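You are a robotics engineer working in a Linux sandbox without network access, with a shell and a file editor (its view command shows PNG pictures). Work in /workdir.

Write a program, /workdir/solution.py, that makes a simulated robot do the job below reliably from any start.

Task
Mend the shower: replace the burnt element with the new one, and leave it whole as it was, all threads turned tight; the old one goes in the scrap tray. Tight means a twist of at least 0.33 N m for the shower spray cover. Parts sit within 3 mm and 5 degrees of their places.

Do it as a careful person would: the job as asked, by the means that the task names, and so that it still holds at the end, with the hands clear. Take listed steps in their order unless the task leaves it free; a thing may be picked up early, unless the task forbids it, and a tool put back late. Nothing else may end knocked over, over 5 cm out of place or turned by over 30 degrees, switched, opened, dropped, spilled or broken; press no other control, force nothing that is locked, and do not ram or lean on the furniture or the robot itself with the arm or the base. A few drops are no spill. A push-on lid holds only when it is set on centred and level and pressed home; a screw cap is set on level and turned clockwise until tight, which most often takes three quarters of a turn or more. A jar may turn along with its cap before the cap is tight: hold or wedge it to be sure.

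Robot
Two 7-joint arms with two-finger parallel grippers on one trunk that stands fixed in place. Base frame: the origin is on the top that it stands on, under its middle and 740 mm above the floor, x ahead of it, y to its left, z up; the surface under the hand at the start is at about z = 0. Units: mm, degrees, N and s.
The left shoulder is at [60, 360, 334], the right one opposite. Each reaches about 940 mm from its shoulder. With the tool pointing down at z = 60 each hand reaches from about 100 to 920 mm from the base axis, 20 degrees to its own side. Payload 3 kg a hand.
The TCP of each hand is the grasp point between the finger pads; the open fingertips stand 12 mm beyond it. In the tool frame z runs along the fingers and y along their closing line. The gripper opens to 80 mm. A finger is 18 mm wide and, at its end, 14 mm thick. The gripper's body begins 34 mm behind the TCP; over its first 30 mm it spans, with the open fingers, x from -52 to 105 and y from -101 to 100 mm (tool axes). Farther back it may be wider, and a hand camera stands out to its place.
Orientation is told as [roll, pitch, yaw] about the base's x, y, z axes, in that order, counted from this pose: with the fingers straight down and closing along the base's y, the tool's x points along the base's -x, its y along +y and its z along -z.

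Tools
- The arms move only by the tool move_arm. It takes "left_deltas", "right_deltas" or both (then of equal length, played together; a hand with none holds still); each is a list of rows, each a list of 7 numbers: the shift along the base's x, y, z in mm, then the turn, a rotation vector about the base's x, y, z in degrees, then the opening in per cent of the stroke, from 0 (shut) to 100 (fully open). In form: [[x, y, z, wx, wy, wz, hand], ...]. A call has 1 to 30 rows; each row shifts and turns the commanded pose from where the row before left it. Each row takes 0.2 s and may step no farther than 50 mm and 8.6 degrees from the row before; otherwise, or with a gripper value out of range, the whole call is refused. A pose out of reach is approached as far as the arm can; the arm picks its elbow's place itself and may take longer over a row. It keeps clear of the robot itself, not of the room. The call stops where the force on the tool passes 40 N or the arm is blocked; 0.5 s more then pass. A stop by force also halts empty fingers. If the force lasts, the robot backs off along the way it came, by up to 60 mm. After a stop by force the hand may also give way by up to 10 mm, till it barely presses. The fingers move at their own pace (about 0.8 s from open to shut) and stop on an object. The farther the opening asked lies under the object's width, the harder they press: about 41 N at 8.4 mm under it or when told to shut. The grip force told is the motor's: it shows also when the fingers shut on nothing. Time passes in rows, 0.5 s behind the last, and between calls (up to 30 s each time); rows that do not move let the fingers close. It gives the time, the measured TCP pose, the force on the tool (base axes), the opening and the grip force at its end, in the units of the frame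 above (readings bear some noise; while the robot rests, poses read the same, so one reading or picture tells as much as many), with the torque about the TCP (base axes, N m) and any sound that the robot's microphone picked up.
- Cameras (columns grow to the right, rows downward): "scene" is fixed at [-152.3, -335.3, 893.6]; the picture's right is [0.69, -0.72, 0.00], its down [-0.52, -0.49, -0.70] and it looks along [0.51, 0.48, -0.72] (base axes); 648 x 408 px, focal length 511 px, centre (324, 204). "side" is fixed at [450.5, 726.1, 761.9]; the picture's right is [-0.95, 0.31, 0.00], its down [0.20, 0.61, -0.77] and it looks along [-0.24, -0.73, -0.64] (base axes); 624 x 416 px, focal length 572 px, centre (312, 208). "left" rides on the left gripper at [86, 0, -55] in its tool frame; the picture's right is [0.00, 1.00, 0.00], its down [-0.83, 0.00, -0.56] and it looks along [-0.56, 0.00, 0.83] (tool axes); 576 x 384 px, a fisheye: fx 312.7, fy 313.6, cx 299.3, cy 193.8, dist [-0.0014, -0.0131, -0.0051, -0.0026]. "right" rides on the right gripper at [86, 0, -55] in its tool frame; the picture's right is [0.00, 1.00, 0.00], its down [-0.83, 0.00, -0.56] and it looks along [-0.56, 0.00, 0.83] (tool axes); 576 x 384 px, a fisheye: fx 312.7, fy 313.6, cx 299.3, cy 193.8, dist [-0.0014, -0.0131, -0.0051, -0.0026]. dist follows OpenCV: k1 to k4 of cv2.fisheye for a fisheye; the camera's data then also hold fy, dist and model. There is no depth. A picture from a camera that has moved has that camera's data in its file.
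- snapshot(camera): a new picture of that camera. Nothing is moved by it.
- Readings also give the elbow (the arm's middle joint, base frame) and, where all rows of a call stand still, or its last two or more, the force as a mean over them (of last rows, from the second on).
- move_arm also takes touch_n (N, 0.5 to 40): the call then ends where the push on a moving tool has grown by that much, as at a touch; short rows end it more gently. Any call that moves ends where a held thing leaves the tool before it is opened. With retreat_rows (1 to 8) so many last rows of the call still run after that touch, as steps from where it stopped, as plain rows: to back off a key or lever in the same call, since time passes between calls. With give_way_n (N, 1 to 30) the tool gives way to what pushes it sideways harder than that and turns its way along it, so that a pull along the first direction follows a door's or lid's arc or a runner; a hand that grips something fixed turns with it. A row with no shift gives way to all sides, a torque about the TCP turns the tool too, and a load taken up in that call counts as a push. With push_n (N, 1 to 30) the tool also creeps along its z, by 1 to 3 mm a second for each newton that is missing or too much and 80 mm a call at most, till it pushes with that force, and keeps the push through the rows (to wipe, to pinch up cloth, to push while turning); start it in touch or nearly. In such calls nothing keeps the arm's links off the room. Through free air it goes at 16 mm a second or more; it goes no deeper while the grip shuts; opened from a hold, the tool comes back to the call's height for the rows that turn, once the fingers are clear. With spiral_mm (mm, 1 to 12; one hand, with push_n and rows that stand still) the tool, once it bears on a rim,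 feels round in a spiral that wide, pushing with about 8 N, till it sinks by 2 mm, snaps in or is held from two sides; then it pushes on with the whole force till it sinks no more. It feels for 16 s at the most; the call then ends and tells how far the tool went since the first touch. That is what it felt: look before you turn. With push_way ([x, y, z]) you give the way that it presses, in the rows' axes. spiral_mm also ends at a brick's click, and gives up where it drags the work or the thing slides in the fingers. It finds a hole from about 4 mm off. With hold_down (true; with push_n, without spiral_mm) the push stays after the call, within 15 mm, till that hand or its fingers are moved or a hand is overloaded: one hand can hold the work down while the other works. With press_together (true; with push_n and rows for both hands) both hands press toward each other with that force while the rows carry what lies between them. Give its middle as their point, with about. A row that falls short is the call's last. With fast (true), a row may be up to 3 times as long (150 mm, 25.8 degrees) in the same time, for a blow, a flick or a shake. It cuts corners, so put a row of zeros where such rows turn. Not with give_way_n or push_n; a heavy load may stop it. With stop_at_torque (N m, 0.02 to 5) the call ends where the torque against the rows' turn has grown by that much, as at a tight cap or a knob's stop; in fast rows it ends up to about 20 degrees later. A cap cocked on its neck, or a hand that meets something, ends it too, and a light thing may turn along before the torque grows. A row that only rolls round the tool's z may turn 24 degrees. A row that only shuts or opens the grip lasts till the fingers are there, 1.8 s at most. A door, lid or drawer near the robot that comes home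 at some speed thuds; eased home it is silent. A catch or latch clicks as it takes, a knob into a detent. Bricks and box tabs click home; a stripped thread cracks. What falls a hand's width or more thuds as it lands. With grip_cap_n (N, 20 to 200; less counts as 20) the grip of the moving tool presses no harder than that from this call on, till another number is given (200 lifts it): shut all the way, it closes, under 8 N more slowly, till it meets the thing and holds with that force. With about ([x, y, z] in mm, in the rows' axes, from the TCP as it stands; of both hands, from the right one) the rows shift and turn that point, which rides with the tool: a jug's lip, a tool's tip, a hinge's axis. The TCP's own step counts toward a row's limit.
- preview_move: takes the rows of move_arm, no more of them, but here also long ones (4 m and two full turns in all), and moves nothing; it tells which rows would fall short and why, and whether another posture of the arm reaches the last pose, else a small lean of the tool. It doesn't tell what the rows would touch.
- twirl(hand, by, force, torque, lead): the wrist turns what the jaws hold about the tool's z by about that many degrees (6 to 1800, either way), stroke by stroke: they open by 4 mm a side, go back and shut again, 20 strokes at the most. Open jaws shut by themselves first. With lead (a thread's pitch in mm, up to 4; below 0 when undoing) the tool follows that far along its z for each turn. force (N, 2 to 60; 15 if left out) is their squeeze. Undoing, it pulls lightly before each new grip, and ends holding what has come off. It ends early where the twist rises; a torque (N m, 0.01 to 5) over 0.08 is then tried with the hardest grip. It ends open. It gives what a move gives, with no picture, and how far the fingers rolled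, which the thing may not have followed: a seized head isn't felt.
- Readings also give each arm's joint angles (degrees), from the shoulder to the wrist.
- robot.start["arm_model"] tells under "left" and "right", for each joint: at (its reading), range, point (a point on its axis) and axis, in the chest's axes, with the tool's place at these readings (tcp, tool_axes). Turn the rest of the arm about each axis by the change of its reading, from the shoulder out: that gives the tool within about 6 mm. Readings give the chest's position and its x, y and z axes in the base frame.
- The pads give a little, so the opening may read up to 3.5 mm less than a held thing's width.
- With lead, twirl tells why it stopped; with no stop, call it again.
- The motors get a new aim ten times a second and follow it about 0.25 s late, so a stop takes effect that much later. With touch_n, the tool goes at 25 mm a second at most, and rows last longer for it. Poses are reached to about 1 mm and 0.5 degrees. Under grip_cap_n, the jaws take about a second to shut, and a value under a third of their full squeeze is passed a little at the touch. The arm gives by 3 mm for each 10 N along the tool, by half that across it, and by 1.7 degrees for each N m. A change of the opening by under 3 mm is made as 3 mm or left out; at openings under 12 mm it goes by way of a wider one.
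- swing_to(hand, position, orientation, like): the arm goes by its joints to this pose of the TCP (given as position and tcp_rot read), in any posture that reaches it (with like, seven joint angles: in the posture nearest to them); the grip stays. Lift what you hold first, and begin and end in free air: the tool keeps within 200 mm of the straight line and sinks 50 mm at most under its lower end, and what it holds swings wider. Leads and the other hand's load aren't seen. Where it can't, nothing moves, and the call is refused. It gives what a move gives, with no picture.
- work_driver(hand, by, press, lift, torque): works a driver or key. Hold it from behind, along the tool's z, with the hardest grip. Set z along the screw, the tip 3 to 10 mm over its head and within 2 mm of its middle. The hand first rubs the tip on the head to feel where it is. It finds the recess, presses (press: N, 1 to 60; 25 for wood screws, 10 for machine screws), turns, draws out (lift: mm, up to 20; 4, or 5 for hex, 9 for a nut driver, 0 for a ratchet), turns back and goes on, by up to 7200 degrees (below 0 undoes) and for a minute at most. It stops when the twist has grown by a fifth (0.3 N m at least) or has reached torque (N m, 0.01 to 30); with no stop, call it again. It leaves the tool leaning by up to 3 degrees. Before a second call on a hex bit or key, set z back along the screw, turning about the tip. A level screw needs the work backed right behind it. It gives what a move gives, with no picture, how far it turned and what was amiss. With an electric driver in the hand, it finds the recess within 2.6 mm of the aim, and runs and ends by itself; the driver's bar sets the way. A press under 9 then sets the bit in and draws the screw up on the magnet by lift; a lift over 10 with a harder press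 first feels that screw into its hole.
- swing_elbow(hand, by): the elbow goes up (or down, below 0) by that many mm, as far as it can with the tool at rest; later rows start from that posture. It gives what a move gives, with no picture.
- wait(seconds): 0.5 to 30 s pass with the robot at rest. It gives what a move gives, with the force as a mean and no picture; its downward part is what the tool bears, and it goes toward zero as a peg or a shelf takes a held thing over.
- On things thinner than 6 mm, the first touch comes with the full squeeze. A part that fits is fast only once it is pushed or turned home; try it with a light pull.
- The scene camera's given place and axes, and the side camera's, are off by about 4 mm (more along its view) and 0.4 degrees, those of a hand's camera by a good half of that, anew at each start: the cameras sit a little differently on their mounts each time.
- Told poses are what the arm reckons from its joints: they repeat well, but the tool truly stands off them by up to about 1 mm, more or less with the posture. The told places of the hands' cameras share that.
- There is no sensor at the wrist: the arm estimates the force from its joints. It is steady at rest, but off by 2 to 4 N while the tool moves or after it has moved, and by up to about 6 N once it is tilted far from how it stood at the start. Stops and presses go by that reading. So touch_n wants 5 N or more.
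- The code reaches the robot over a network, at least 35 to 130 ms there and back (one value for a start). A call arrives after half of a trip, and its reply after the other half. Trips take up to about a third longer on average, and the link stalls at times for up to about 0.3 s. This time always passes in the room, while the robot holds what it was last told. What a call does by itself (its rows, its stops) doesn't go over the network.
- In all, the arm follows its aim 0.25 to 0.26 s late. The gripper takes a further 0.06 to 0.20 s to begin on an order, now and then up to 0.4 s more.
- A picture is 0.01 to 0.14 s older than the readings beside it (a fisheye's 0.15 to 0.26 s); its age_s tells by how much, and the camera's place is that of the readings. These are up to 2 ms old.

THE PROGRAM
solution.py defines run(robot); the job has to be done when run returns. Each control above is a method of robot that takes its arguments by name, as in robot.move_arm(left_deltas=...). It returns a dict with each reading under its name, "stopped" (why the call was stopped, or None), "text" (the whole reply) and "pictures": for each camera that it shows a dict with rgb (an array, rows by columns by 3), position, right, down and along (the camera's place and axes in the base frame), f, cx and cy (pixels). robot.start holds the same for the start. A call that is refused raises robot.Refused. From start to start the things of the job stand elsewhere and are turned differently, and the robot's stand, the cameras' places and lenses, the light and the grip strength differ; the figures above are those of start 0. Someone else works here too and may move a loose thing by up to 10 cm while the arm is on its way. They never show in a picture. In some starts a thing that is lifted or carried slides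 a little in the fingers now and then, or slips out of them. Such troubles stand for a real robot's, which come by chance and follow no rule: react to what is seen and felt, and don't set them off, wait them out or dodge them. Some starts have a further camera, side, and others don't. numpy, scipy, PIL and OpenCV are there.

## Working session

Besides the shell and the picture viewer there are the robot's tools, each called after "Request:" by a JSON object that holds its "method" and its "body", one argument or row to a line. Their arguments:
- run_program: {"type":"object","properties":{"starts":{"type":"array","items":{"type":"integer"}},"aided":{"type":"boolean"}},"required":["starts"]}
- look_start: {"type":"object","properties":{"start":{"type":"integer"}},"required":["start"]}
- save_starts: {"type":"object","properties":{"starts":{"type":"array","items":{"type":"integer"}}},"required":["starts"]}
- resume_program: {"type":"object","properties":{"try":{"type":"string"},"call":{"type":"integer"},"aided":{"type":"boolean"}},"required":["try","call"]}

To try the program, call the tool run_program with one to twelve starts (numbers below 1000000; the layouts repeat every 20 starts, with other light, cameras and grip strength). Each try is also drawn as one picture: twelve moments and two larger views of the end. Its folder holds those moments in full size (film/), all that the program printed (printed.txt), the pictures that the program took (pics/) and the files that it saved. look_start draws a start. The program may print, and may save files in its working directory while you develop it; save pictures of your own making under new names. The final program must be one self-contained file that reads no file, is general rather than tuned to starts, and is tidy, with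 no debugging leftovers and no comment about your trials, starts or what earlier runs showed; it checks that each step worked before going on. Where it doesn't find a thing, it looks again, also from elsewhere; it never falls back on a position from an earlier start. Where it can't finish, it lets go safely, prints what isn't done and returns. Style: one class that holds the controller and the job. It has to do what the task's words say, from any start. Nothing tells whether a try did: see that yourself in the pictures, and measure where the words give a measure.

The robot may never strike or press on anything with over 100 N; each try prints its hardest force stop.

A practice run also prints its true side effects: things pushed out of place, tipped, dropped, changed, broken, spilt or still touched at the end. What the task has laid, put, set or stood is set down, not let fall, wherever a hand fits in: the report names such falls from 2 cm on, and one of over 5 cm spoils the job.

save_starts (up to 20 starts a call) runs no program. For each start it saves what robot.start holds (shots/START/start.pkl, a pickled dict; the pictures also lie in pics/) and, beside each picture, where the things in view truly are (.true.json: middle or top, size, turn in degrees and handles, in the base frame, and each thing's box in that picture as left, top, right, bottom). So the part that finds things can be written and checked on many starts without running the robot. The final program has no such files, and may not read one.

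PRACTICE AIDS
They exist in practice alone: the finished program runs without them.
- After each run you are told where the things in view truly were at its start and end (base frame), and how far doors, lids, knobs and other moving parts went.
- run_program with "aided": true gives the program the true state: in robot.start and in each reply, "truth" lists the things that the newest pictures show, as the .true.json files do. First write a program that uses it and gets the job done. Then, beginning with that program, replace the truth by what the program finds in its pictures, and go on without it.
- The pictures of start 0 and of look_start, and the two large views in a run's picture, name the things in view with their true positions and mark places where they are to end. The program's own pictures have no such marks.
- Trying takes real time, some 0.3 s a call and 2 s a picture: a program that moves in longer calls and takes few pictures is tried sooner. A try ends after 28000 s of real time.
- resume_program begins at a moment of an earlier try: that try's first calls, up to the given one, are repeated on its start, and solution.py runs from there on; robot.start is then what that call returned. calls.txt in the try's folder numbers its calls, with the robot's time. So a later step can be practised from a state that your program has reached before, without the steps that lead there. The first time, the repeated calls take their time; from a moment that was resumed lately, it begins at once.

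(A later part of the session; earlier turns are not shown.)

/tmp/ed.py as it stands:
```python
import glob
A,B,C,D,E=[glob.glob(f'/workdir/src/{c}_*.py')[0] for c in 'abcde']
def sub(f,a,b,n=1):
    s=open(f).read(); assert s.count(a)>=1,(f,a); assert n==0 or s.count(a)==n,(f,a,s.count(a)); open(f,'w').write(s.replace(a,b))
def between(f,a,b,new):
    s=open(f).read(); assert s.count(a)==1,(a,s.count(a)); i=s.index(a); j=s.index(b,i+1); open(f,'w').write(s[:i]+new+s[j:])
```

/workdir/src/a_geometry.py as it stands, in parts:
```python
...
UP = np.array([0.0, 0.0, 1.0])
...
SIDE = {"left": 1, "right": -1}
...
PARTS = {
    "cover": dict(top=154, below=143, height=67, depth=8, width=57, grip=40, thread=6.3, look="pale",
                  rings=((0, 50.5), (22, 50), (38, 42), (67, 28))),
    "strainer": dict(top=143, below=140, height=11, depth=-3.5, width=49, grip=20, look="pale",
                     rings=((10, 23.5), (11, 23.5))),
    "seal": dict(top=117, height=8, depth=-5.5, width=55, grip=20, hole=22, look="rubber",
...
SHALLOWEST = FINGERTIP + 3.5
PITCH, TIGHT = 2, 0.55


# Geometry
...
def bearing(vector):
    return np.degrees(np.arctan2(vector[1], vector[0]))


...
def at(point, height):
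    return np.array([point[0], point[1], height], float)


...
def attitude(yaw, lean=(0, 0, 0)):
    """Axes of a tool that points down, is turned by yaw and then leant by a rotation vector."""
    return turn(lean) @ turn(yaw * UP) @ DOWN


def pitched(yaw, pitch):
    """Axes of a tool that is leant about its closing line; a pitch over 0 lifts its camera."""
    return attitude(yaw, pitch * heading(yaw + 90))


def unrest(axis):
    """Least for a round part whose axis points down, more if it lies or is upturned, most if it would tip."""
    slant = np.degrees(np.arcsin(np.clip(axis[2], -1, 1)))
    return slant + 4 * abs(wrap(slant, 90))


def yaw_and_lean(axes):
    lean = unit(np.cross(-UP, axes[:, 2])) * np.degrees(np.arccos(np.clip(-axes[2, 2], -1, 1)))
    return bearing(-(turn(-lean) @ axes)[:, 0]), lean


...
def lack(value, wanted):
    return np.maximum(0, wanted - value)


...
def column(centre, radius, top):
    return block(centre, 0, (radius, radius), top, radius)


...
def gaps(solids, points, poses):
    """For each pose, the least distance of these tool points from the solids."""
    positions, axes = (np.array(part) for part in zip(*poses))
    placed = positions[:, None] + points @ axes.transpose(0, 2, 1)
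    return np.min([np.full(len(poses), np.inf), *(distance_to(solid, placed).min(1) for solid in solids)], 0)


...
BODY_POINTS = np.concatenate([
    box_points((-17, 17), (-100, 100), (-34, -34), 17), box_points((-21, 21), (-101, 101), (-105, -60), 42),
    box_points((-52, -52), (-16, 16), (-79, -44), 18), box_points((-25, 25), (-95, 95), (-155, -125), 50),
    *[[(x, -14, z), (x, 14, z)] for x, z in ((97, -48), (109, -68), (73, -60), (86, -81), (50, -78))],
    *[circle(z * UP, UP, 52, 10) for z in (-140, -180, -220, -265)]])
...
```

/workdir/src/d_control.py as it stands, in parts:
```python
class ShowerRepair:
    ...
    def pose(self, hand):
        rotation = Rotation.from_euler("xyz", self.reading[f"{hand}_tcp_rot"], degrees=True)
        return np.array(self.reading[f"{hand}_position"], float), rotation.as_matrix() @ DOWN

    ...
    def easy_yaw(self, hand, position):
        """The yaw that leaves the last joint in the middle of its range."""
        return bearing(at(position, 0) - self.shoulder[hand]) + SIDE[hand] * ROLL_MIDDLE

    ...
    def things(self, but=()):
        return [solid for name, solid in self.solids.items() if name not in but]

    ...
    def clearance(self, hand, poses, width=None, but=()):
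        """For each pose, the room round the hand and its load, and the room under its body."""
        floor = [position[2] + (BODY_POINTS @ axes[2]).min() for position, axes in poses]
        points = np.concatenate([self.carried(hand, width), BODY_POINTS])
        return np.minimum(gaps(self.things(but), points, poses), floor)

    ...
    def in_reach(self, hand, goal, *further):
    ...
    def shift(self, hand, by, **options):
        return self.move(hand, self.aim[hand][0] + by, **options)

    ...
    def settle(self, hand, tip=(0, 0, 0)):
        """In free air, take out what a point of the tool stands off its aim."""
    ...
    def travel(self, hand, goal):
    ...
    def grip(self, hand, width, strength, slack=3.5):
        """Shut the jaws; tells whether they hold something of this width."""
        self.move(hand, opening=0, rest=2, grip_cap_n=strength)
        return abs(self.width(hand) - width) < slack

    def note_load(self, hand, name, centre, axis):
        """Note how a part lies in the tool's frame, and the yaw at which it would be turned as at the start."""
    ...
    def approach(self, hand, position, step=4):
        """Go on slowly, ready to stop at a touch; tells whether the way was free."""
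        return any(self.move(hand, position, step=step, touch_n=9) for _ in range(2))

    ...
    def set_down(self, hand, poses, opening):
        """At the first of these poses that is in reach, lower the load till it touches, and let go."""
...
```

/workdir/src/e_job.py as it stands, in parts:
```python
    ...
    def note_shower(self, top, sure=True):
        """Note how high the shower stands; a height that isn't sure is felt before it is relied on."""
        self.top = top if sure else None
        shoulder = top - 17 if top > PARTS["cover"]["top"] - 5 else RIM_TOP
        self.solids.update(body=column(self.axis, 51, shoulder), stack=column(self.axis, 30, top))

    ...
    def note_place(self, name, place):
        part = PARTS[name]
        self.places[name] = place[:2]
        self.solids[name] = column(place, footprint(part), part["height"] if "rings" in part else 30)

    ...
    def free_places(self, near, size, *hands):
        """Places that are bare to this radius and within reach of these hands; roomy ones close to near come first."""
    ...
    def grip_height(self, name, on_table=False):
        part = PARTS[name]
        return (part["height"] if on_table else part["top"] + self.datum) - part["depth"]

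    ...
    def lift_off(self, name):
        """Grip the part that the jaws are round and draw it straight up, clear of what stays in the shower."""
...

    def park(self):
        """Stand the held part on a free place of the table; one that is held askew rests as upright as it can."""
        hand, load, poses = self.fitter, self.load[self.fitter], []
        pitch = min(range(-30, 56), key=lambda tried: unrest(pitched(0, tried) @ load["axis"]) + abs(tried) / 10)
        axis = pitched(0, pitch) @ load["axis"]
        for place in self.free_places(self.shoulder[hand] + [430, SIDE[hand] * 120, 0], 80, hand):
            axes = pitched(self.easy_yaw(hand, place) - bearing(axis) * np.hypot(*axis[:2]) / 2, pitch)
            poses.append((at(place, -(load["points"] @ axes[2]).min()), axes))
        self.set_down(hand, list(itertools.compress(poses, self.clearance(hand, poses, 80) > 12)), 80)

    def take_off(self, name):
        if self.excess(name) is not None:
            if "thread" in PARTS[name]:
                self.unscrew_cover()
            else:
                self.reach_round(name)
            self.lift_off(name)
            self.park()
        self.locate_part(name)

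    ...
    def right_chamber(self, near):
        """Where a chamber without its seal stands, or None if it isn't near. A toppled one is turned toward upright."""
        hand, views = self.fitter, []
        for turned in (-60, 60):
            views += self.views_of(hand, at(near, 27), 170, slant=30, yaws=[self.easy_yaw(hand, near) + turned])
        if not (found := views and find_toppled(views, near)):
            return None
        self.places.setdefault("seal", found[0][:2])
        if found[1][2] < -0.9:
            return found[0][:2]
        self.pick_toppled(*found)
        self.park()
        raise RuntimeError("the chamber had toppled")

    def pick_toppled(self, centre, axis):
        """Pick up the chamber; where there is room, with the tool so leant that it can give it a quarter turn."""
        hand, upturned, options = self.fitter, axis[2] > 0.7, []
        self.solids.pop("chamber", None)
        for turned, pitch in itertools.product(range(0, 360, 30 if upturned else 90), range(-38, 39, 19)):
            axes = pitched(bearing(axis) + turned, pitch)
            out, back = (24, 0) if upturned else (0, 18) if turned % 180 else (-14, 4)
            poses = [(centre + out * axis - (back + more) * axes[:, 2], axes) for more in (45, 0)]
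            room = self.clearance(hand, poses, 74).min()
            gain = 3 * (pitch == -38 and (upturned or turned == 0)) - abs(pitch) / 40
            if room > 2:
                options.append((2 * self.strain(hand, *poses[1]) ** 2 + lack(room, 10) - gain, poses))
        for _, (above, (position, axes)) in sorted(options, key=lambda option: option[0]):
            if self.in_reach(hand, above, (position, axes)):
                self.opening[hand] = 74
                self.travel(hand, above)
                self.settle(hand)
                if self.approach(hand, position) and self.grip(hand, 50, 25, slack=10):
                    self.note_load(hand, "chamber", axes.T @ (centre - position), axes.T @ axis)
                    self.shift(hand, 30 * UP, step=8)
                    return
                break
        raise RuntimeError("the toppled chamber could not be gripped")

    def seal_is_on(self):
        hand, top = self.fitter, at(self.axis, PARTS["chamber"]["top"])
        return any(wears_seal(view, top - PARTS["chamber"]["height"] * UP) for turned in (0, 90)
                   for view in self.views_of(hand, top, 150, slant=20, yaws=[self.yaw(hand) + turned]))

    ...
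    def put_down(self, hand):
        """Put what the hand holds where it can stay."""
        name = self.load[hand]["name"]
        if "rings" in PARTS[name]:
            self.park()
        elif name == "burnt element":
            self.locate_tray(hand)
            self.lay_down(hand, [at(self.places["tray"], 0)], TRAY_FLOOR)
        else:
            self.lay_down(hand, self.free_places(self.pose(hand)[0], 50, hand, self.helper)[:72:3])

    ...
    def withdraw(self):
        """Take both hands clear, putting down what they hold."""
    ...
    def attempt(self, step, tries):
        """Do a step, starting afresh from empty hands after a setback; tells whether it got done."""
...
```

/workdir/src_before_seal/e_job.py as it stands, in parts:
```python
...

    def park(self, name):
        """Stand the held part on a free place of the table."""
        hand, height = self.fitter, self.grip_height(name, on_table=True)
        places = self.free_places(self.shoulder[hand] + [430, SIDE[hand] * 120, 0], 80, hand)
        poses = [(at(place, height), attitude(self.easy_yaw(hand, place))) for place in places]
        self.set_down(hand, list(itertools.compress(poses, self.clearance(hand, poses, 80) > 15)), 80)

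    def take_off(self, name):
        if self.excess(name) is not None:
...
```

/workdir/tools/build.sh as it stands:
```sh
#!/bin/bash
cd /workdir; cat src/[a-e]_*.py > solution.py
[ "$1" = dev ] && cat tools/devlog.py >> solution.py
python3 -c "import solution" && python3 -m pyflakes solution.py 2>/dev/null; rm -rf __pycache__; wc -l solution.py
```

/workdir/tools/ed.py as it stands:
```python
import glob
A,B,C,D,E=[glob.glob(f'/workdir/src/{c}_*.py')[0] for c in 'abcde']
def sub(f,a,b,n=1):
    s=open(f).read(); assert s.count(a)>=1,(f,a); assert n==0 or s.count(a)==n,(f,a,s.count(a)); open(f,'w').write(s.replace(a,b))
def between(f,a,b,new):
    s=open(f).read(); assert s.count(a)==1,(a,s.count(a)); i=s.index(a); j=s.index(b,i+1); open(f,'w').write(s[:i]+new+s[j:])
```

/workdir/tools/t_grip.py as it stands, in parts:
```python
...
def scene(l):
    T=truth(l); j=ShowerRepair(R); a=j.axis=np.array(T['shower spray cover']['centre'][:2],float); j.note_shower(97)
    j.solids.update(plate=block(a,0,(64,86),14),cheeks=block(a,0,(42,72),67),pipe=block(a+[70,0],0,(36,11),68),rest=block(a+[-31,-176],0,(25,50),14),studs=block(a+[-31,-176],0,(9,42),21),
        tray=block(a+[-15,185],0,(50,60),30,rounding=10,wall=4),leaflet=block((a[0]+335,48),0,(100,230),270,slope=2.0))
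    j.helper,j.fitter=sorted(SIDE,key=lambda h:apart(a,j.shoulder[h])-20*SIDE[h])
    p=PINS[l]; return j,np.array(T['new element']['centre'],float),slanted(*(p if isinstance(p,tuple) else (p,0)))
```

View /workdir/runs/047_start154/film.png

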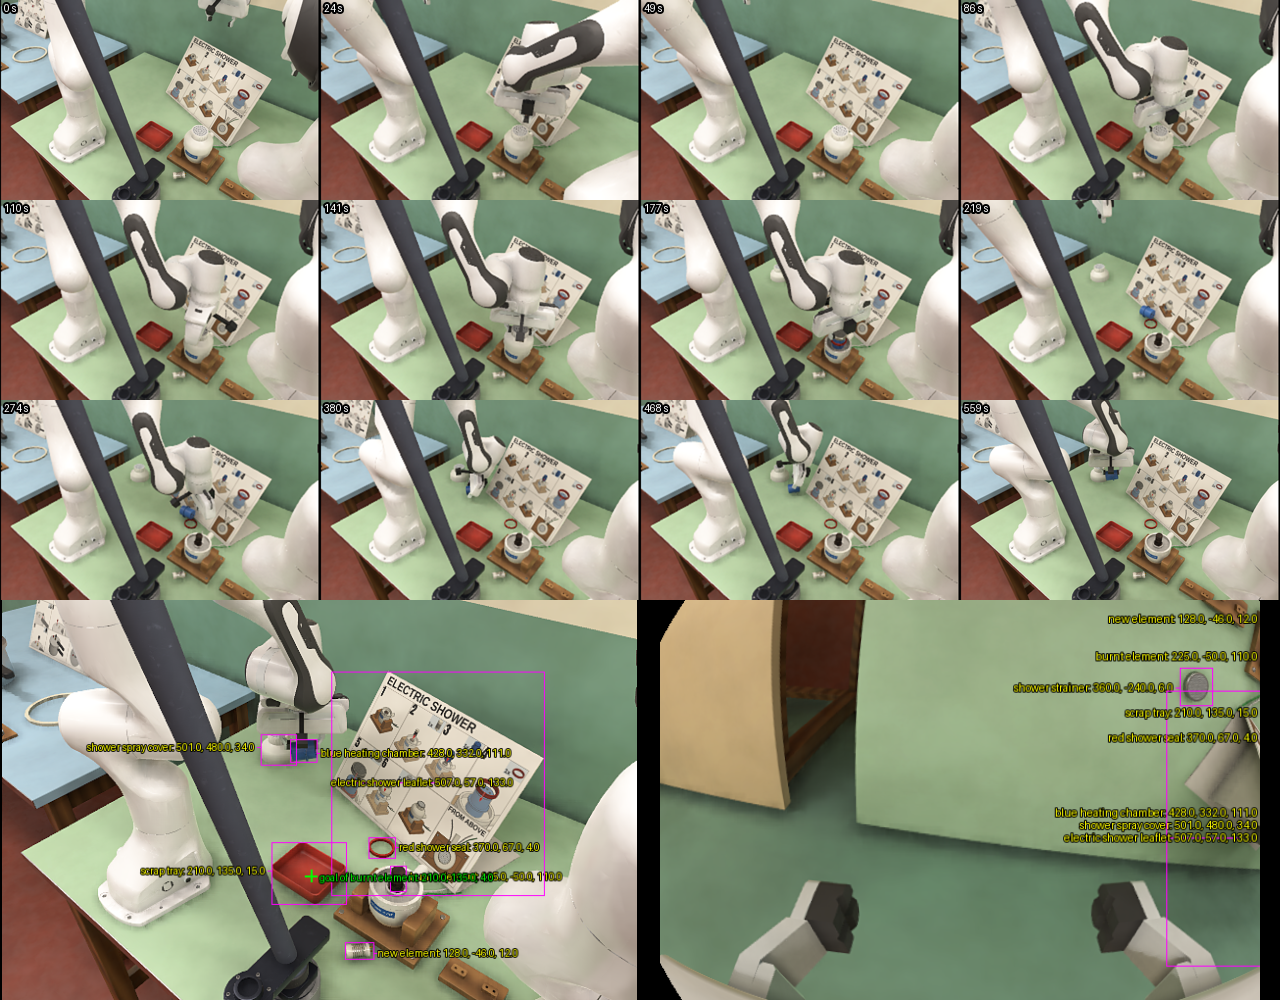

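```bash
cd /workdir; sed -n 440,470p runs/047_start154/log.txt | sed 's/  */ /g' | cut -c1-250
```

```text
 grip(left, 50, 25, slack=10)
 #230 move_ l n3 grip_cap_n=25 t525 [425.2,333.0,43.2] [-0.1,0.0,40.6] F[-0.76,1.28,1.07] w53.2 g21.1 J[-21,15,18,159,-32,8,68] 
 grip -> True
 #231 move_ l n4 t527 [424.6,333.2,74.0] [-0.1,0.0,40.6] F[0.8,1.2,-1.8] w53.2 g21.7 J[-30,8,30,161,-17,13,57] 
 park()
 set_down(left, <15>, 80)
 arc(left, ([280.0 -200.0 65.7], R(-73;52,17)), 50) -> <24>
 arc(left, ([280.0 -200.0 65.7], R(-73;52,17)), 100) -> <26>
 arc(left, ([280.0 -200.0 65.7], R(-73;52,17)), 150) -> <29>
 arc(left, ([280.0 -200.0 65.7], R(-73;52,17)), 0) -> <23>
 #232 preview 'left hand would fall short: row 23 (row 23: the arm is stretched; short by 46.0 mm and 0.0 degrees; no clear posture reaches the last pose from here; it does with the tool turned by [-17.0, -18.0, -17'
 arc(left, ([280.0 -220.0 65.7], R(-73;53,16)), 50) -> <25>
 arc(left, ([280.0 -220.0 65.7], R(-73;53,16)), 100) -> <27>
 arc(left, ([280.0 -220.0 65.7], R(-73;53,16)), 150) -> <30>
 arc(left, ([280.0 -220.0 65.7], R(-73;53,16)), 0) -> <23>
 #233 preview 'left hand would fall short: row 22, 23 (row 22: the arm is stretched; short by 49.0 mm and 6.0 degrees; no clear posture reaches the last pose from here; it does with the tool turned by [-17.0, -18.0,'
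 arc(left, ([300.0 -200.0 65.7], R(-71;52,18)), 50) -> <24>
 arc(left, ([300.0 -200.0 65.7], R(-71;52,18)), 100) -> <26>
 arc(left, ([300.0 -200.0 65.7], R(-71;52,18)), 150) -> <29>
 arc(left, ([300.0 -200.0 65.7], R(-71;52,18)), 0) -> <22>
 #234 preview 'left hand would fall short: row 22, 23 (row 22: the arm is stretched; short by 23.0 mm and 3.0 degrees; no clear posture reaches the last pose from here; it does with the tool turned by [-16.0, -19.0,'
 arc(left, ([280.0 -240.0 65.7], R(-74;53,15)), 50) -> <26>
 arc(left, ([280.0 -240.0 65.7], R(-74;53,15)), 100) -> <28>
 arc(left, ([280.0 -240.0 65.7], R(-74;53,15)), 150) -> <31>
 arc(left, ([280.0 -240.0 65.7], R(-74;53,15)), 0) -> <24>
 #235 preview 'left hand would fall short: row 21, 22, 23 (row 21: the arm is stretched; short by 48.0 mm and 6.0 degrees; no clear posture reaches the last pose from here; it does with the tool turned by [-29.0, -8'
 arc(left, ([280.0 -260.0 65.7], R(-74;53,15)), 50) -> <27>
 arc(left, ([280.0 -260.0 65.7], R(-74;53,15)), 100) -> <29>
 arc(left, ([280.0 -260.0 65.7], R(-74;53,15)), 150) -> <32>
 arc(left, ([280.0 -260.0 65.7], R(-74;53,15)), 0) -> <25>
 #236 preview 'left hand would fall short: row 19, 20, 21, 22, 23 (row 19: the arm is stretched; short by 7.0 mm and 1.0 degrees; no clear posture reaches the last pose from here; it does with the tool turned by [-2'
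```

```bash
cd /workdir; python3 - <<'EOF'
exec(open('/workdir/tools/ed.py').read())
between(A, 'def unrest(axis):', 'def yaw_and_lean(axes):', '')
sub(A, "PITCH, TIGHT = 2, 0.55\n", "PITCH, TIGHT = 2, 0.55\nTIPPING = -38  # the tool's pitch for a grip that is to give a part a quarter turn\n")
between(E, '    def park(self):', '    def take_off(self', '''    def park(self, name):
        """Stand the held part on a free place of the table."""
        hand, height = self.fitter, self.grip_height(name, on_table=True)
        places = self.free_places(self.shoulder[hand] + [430, SIDE[hand] * 120, 0], 80, hand)
        poses = [(at(place, height), attitude(self.easy_yaw(hand, place))) for place in places]
        self.set_down(hand, list(itertools.compress(poses, self.clearance(hand, poses, 80) > 15)), 80)

''')
sub(E, "            self.lift_off(name)\n            self.park()", "            self.lift_off(name)\n            self.park(name)")
sub(E, '''        if "rings" in PARTS[name]:
            self.park()''', '''        if "pitch" in self.load[hand]:
            self.set_toppled_down()
        elif "rings" in PARTS[name]:
            self.park(name)''')
sub(E, '''        self.pick_toppled(*found)
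        self.park()
''', '''        self.pick_toppled(*found)
        self.set_toppled_down()
''')
between(E, '    def pick_toppled(self', '    def seal_is_on', '''    def toppled_grips(self, centre, axis):
        """Grips of the toppled chamber, each with the pitch to set it down at; those that tip it up come first."""
        hand, upturned, options = self.fitter, axis[2] > 0.7, []
        for turned, pitch in itertools.product(range(0, 360, 30 if upturned else 90), (TIPPING, -19, 0, 19, 38)):
            axes = pitched(bearing(axis) + turned, pitch)
            out, back = (24, 0) if upturned else (0, 18) if turned % 180 else (-14, 4)
            poses = [(centre + out * axis - (back + more) * axes[:, 2], axes) for more in (45, 0)]
            room, strain = self.clearance(hand, poses, 74, but=["chamber"]).min(), self.strain(hand, *poses[1])
            tips = pitch == TIPPING and (upturned or turned == 0)
            if room > 2:
                options.append((2 * strain ** 2 + lack(room, 10) + abs(pitch) / 40 - 5 * tips, poses, pitch + 90 * tips))
        return [option[1:] for option in sorted(options, key=lambda option: option[0])]

    def pick_toppled(self, centre, axis):
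        hand = self.fitter
        for (above, (position, axes)), pitch in self.toppled_grips(centre, axis):
            if self.in_reach(hand, above, (position, axes)):
                break
        else:
            raise RuntimeError("there is no grip for the chamber where it lies")
        self.opening[hand] = 74
        self.travel(hand, above)
        self.settle(hand)
        if not (self.approach(hand, position) and self.grip(hand, 50, 25, slack=10)):
            raise RuntimeError("the toppled chamber was not gripped")
        self.note_load(hand, "chamber", axes.T @ (centre - position), axes.T @ axis)
        self.load[hand]["pitch"] = pitch
        self.shift(hand, 30 * UP, step=8)

    def set_toppled_down(self):
        """Set the chamber down at the pitch meant; if it isn't upright then, ready to be tipped up."""
        hand, load, poses, regrips, costs = self.fitter, self.load[self.fitter], [], [], []
        places = self.free_places(self.pose(hand)[0], 80, hand)[:240:4]
        for (rank, place), yaw in itertools.product(enumerate(places), range(0, 360, 20)):
            axes = pitched(yaw, load["pitch"])
            axis = axes @ load["axis"]
            poses.append((at(place - axes @ load["centre"], -(load["points"] @ axes[2]).min()), axes))
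            regrips.append(poses[-1] if axis[2] < -0.7 else (at(place, 32), pitched(bearing(axis), TIPPING)))
            costs.append(rank / 40 + 3 * sum(self.strain(hand, *pose) ** 2 for pose in (poses[-1], regrips[-1])))
        room = np.minimum(self.clearance(hand, poses, 80), gaps(self.things(), BODY_POINTS, regrips) - 25)
        self.set_down(hand, [poses[i] for i in np.argsort(costs + lack(room, 12))], 80)

''')
sub(E, '''        self.places.setdefault("seal", found[0][:2])
''', '''        self.note_place("chamber", found[0])
        self.places.setdefault("seal", found[0][:2])
''')
EOF
cat > exp/top.py <<'EOF'
def body(job):
    job.note_shower(133); job.places['chamber'] = np.array([337., 26.]); job.solids.pop('chamber', None)
    job.withdraw()
    job.take_overview()
    print(job.attempt(lambda: job.take_off('chamber'), 5))
    job.withdraw()
EOF
python3 tools/resume.py 044 154 149 exp/top.py
```

```text
1792 solution.py
left 0.19999999999998863 ['left', 'right', 'trunk', 'body', 'stack', 'leaflet', 'plate', 'cheeks', 'pipe', 'wires', 'left wire', 'right wires', 'tray', 'rest', 'studs', 'new element', 'cover', 'strainer']
```

Request:
{"method": "resume_program", "body": {
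  "try": "044_start154",
  "call": 149
}}

```text
start 154: the program ran to its end; ended at 660 s after 302 calls; force stops 0; side effects: none; picture: runs/048_start154/film.png
truly, at the start (base frame, mm): new element middle [128.0, -46.0, 12.0], turned 136.0 degrees; shower spray cover middle [225.0, -50.0, 121.0], turned -90.0 degrees; scrap top [210.0, 135.0, 4.0], turned -90.0 degrees; electric shower leaflet middle [507.0, 57.0, 133.0], turned -108.0 degrees
truly, at the end (base frame, mm): red shower seal middle [370.0, 66.0, 4.0], turned -15.0 degrees; shower strainer middle [360.0, -240.0, 6.0], turned -85.0 degrees; new element middle [128.0, -46.0, 12.0], turned 136.0 degrees; blue heating chamber middle [361.0, 538.0, 25.0], turned -138.0 degrees; shower spray cover middle [501.0, 480.0, 34.0], turned -92.0 degrees; burnt element middle [225.0, -50.0, 110.0], turned -90.0 degrees; scrap top [210.0, 135.0, 4.0], turned -90.0 degrees
Setback: the chamber had toppled
Setback: the chamber had toppled
Setback: the chamber had toppled
Setback: the chamber had toppled
Setback: the chamber had toppled
False
t 659.5 calls 302
```

```bash
cd /workdir; grep -n "find_toppled ->\|find_toppled(\|grip_cap\|touch_down ->\|touch_down(\|preview" runs/048_start154/log.txt | sed 's/  */ /g' | cut -c1-190 | uniq | head -50; grep -n -B1 "touch_down ->" runs/048_start154/log.txt | grep move_ | sed 's/  */ /g' | cut -c1-170
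```

```text
62: find_toppled((<view>, <view>), [337.0 26.0])
99: find_toppled((<view>, <view>), [390.9 109.8 38.5]) -> ([400.8 106.2 27.6], [0.06 0.99 -0.15])
109: #62 move_ l n3 grip_cap_n=25 t299 [401.5,106.0,44.6] [-0.2,-0.1,-3.5] F[-0.13,0.19,1.78] w55.6 g22.9 J[27,18,8,150,-11,12,41] 
126: touch_down(left, 49.87, 41.87)
145: touch_down -> 43.20
190: find_toppled((<view>, <view>), [381.2 519.8]) -> ([378.7 522.0 26.1], [0.65 -0.74 0.16])
204: #112 move_ l n3 grip_cap_n=25 t366 [369.2,532.5,27.3] [0.0,-0.1,-48.4] F[-0.75,0.35,-0.02] w42.1 g22.7 J[-30,16,0,161,-2,2,-76] 
224: touch_down(left, 33.79, 25.79)
243: touch_down -> 27.00
295: find_toppled((<view>, <view>), [340.4 -320.3]) -> ([340.1 -321.5 25.8], [0.46 -0.87 0.16])
306: #170 move_ l n3 grip_cap_n=25 t458 [333.3,-309.2,27.3] [0.1,-0.4,-62.2] F[-0.51,0.24,-1.33] w42.4 g22.8 J[72,55,-5,81,6,44,2] 
326: touch_down(left, 33.79, 25.79)
340: touch_down -> 29.50
384: find_toppled((<view>, <view>), [399.6 538.8]) -> ([397.1 541.0 26.3], [0.76 -0.63 0.17])
395: #217 move_ l n3 grip_cap_n=25 t526 [386.9,550.0,27.8] [0.1,0.1,-39.7] F[-0.38,0.81,0.95] w42.4 g22.4 J[-26,18,-2,157,8,5,-76] 
414: touch_down(left, 33.88, 25.88)
429: touch_down -> 28.60
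480: find_toppled((<view>, <view>), [340.6 -320.3]) -> ([350.6 -310.3 26.1], [0.53 -0.83 0.16])
493: #273 move_ l n3 grip_cap_n=25 t615 [350.7,-310.3,43.8] [0.3,0.0,-147.2] F[0.18,-0.27,0.08] w53.5 g21.6 J[54,56,16,78,-18,48,-71] 
512: touch_down(left, 50.01, 42.01)
527: touch_down -> 44.40
144- #80 move_ l n1 t323 [381.2,519.8,43.0] [0.1,-0.1,-140.1] F[1.2,1.1,-0.5] w54.8 g22.9 J[-10,13,-11,161,23,7,-184] 
242- #133 move_ l n1 t400 [333.5,-308.3,27.0] [-0.1,-0.1,-60.2] F[-0.6,-0.5,0.6] w42.1 g23.4 J[58,56,12,80,-14,45,15] 
339- #188 move_ l n1 t488 [389.0,547.7,29.5] [0.2,0.2,-39.9] F[1.0,0.8,3.6] w42.1 g22.4 J[-15,18,-9,156,24,6,-87] 
428- #235 move_ l n1 t556 [333.7,-308.4,28.7] [0.2,-0.2,-60.1] F[-0.7,0.8,2.4] w42.1 g22.0 J[55,56,16,80,-20,46,18] 
526- #291 move_ l n1 t646 [358.5,539.4,44.5] [0.0,0.5,-140.4] F[0.1,1.1,-1.0] w53.5 g22.3 J[-14,12,-11,163,24,5,-189] 
```

```bash
cd /workdir; sed -i 's/^TIPPING = -38 /TIPPING = -33 /' src/a_geometry.py; sed -i 's/out, back = (24, 0) if upturned/out, back = (22, 3) if upturned/' src/e_job.py; tools/build.sh; head -24 tools/t_grip.py | cut -c1-220; cat > tools/t_tg.py <<'EOF'
exec(open('/workdir/tools/t_grip.py').read().split("if __name__")[0])
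j,c,a=scene(14); j.fitter='left'
j.solids['cover']=column((501,480),50.5,67)
for c,a in (([378.7,522,26.1],[0.65,-0.74,0.16]),([340.1,-321.5,25.8],[0.46,-0.87,0.16]),([440,340,27.5],[0,0.01,1.])):
    c,a=np.array(c),np.array(a)
    for poses,p in j.toppled_grips(c,a)[:3]:
        y,l=yaw_and_lean(poses[1][1]); print(poses[1][0].round(),round(y),l.round(),p,'room',j.clearance('left',poses,74).min().round(1),'strain',round(j.strain('left',*poses[1]),2))
    print()
EOF
python3 tools/t_tg.py 2>&1 | tail -14
```

```text
1714 solution.py
import sys, numpy as np, importlib.util, time
sys.path.insert(0,'/workdir/tools'); from data import truth
spec=importlib.util.spec_from_file_location('solution','/workdir/solution.py'); S=importlib.util.module_from_spec(spec); spec.loader.exec_module(S)
globals().update({k:v for k,v in vars(S).items() if not k.startswith('__')})
np.set_printoptions(precision=1,suppress=True,linewidth=200)
PINS={0:70,1:38,2:-44,3:-110,4:102,5:180,6:(120,24),7:0,8:92,9:-22,10:121,11:16,12:123,13:19,14:-43,15:48,16:-80,17:(181,37),18:12,19:79}
class R:
    start={'chest position':[0,0,334],'arm_model':{h:{'point':[None,np.array([60,360*d,0.])]} for h,d in SIDE.items()},**{h+'_position':[0,0,0] for h in SIDE},**{h+'_tcp_rot':[0,0,0] for h in SIDE}}
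def scene(l):
    T=truth(l); j=ShowerRepair(R); a=j.axis=np.array(T['shower spray cover']['centre'][:2],float); j.note_shower(97)
    j.solids.update(plate=block(a,0,(64,86),14),cheeks=block(a,0,(42,72),67),pipe=block(a+[70,0],0,(36,11),68),rest=block(a+[-31,-176],0,(25,50),14),studs=block(a+[-31,-176],0,(9,42),21),
        tray=block(a+[-15,185],0,(50,60),30,rounding=10,wall=4),leaflet=block((a[0]+335,48),0,(100,230),270,slope=2.0))
    j.helper,j.fitter=sorted(SIDE,key=lambda h:apart(a,j.shoulder[h])-20*SIDE[h])
    p=PINS[l]; return j,np.array(T['new element']['centre'],float),slanted(*(p if isinstance(p,tuple) else (p,0)))
[368. 534.  27.] -49 [-25. -22.   0.] 57 room 14.6 strain 0.14
[370. 532.  28.] -49 [ 0. -0.  0.] 0 room 38.2 strain 0.24
[379. 522.  44.] 41 [ 0. -0.  0.] 0 room 11.1 strain 0.28

[ 333. -307.   27.] -62 [-29. -15.   0.] 57 room 14.3 strain 0
[ 334. -309.   28.] -62 [ 0. -0.  0.] 0 room 61.6 strain 0.48
[ 333. -308.   27.] -62 [-17.  -9.   0.] -19 room 41.1 strain 0

[439. 342.  52.] -60 [-29. -16.   0.] 57 room 10.9 strain 0.41
[440. 340.  52.] -90 [ 0. -0.  0.] 0 room 36.0 strain 0
[440. 340.  52.] -60 [ 0. -0.  0.] 0 room 25.4 strain 0
```

```bash
cd /workdir; ls; wc -l src/*.py; cat tools/build.sh; cat exp/top.py; cat tools/resume.py
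```

```text
exp
pics
runs
shots
solution.py
src
src_before_seal
start0
tools
v
  203 src/a_geometry.py
  250 src/b_vision.py
  140 src/c_finders.py
  357 src/d_control.py
  764 src/e_job.py
 1714 total
#!/bin/bash
cd /workdir; cat src/[a-e]_*.py > solution.py
[ "$1" = dev ] && cat tools/devlog.py >> solution.py
python3 -c "import solution" && python3 -m pyflakes solution.py 2>/dev/null; rm -rf __pycache__; wc -l solution.py
def body(job):
    job.note_shower(133); job.places['chamber'] = np.array([337., 26.]); job.solids.pop('chamber', None)
    job.withdraw()
    job.take_overview()
    print(job.attempt(lambda: job.take_off('chamber'), 5))
    job.withdraw()
"""resume.py run start call script.py: builds a solution.py that restores the job's state and runs script's body(job)."""
import sys, pickle, glob, re, subprocess, numpy as np
run, start, call, script = sys.argv[1], sys.argv[2], int(sys.argv[3]), sys.argv[4]
d = sorted(glob.glob(f'/workdir/runs/*{run}_start{start}'))[-1]
st = pickle.load(open(d + '/states.pkl', 'rb')); log = open(d + '/log.txt').read()
near = st[max(n for n in st if n <= call)]
last = {s['hand']: s for n, s in sorted(st.items())}
fitter = re.search(r'over_shower\(.*\n(?:.*\n)*?\s*#\d+ move_ (\w)', log).group(1)
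datum = float(re.search(r'touch_down -> ([\d.]+)', log).group(1)) - 166
s0 = pickle.load(open(f'/workdir/shots/{int(start) % 20}/start.pkl', 'rb'))
state = dict(solids={a: {b: (float(c) if isinstance(c, np.floating) else c) for b, c in v.items()} for a, v in near['solids'].items()}, mount={h: last[h]['mount'] for h in last}, tint={h: last[h]['tint'] for h in last},
             fitter={'l': 'left', 'r': 'right'}[fitter], datum=datum, arm={h: dict(point=np.array(s0['arm_model'][h]['point']).tolist()) for h in last}, chest=list(map(float, s0['chest position'])))
subprocess.run(['/workdir/tools/build.sh', 'dev'])
open('/workdir/solution.py', 'a').write(f'''
inf = np.inf
_STATE = {state!r}
{open(script).read()}
def run(robot):
    import pickle
    robot.start.setdefault('arm_model', _STATE['arm']); robot.start.setdefault('chest position', _STATE['chest'])
    p = _Proxy(robot); job = p.job = ShowerRepair(p)
    job.solids.update({{a: {{b: np.array(c) if isinstance(c, list) else c for b, c in x.items()}} for a, x in _STATE['solids'].items()}})
    job.mount = {{h: np.array(m) for h, m in _STATE['mount'].items()}}; job.tint = _STATE['tint']; job.datum = _STATE['datum']
    job.fitter = _STATE['fitter']; job.helper = OTHER[job.fitter]; job.axis = job.solids['stack']['centre']; job.top = job.solids['stack']['top']
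    job.places = {{a: s['centre'] for a, s in job.solids.items() if a in PARTS or a == 'tray'}}
    job.opening = {{h: min(80, job.width(h)) for h in SIDE}}
    def overview():
        for hand in SIDE:
            axes = attitude(0, (0, 28, 0)); job.stand_by(OTHER[hand]); job.opening[hand] = 0
            job.travel(hand, (np.array([220, SIDE[hand] * 175, 440]) - axes @ CAMERA, axes)); job.overview.append(job.look(hand))
        job.solids.update(find_cradle(job.overview, job.axis))
    job.take_overview = overview
    try: body(job)
    except Exception:
        _LOG.append(_tb.format_exc()); print('FAILED', _tb.format_exc().splitlines()[-1], 'call', p.n)
    finally:
        print('t', job.reading['t'], 'calls', p.n)
        open('log.txt', 'w').write('\\n'.join(_LOG) + '\\n'); pickle.dump(p.states, open('states.pkl', 'wb'))
''')
print(state['fitter'], datum, list(state['solids']))
```

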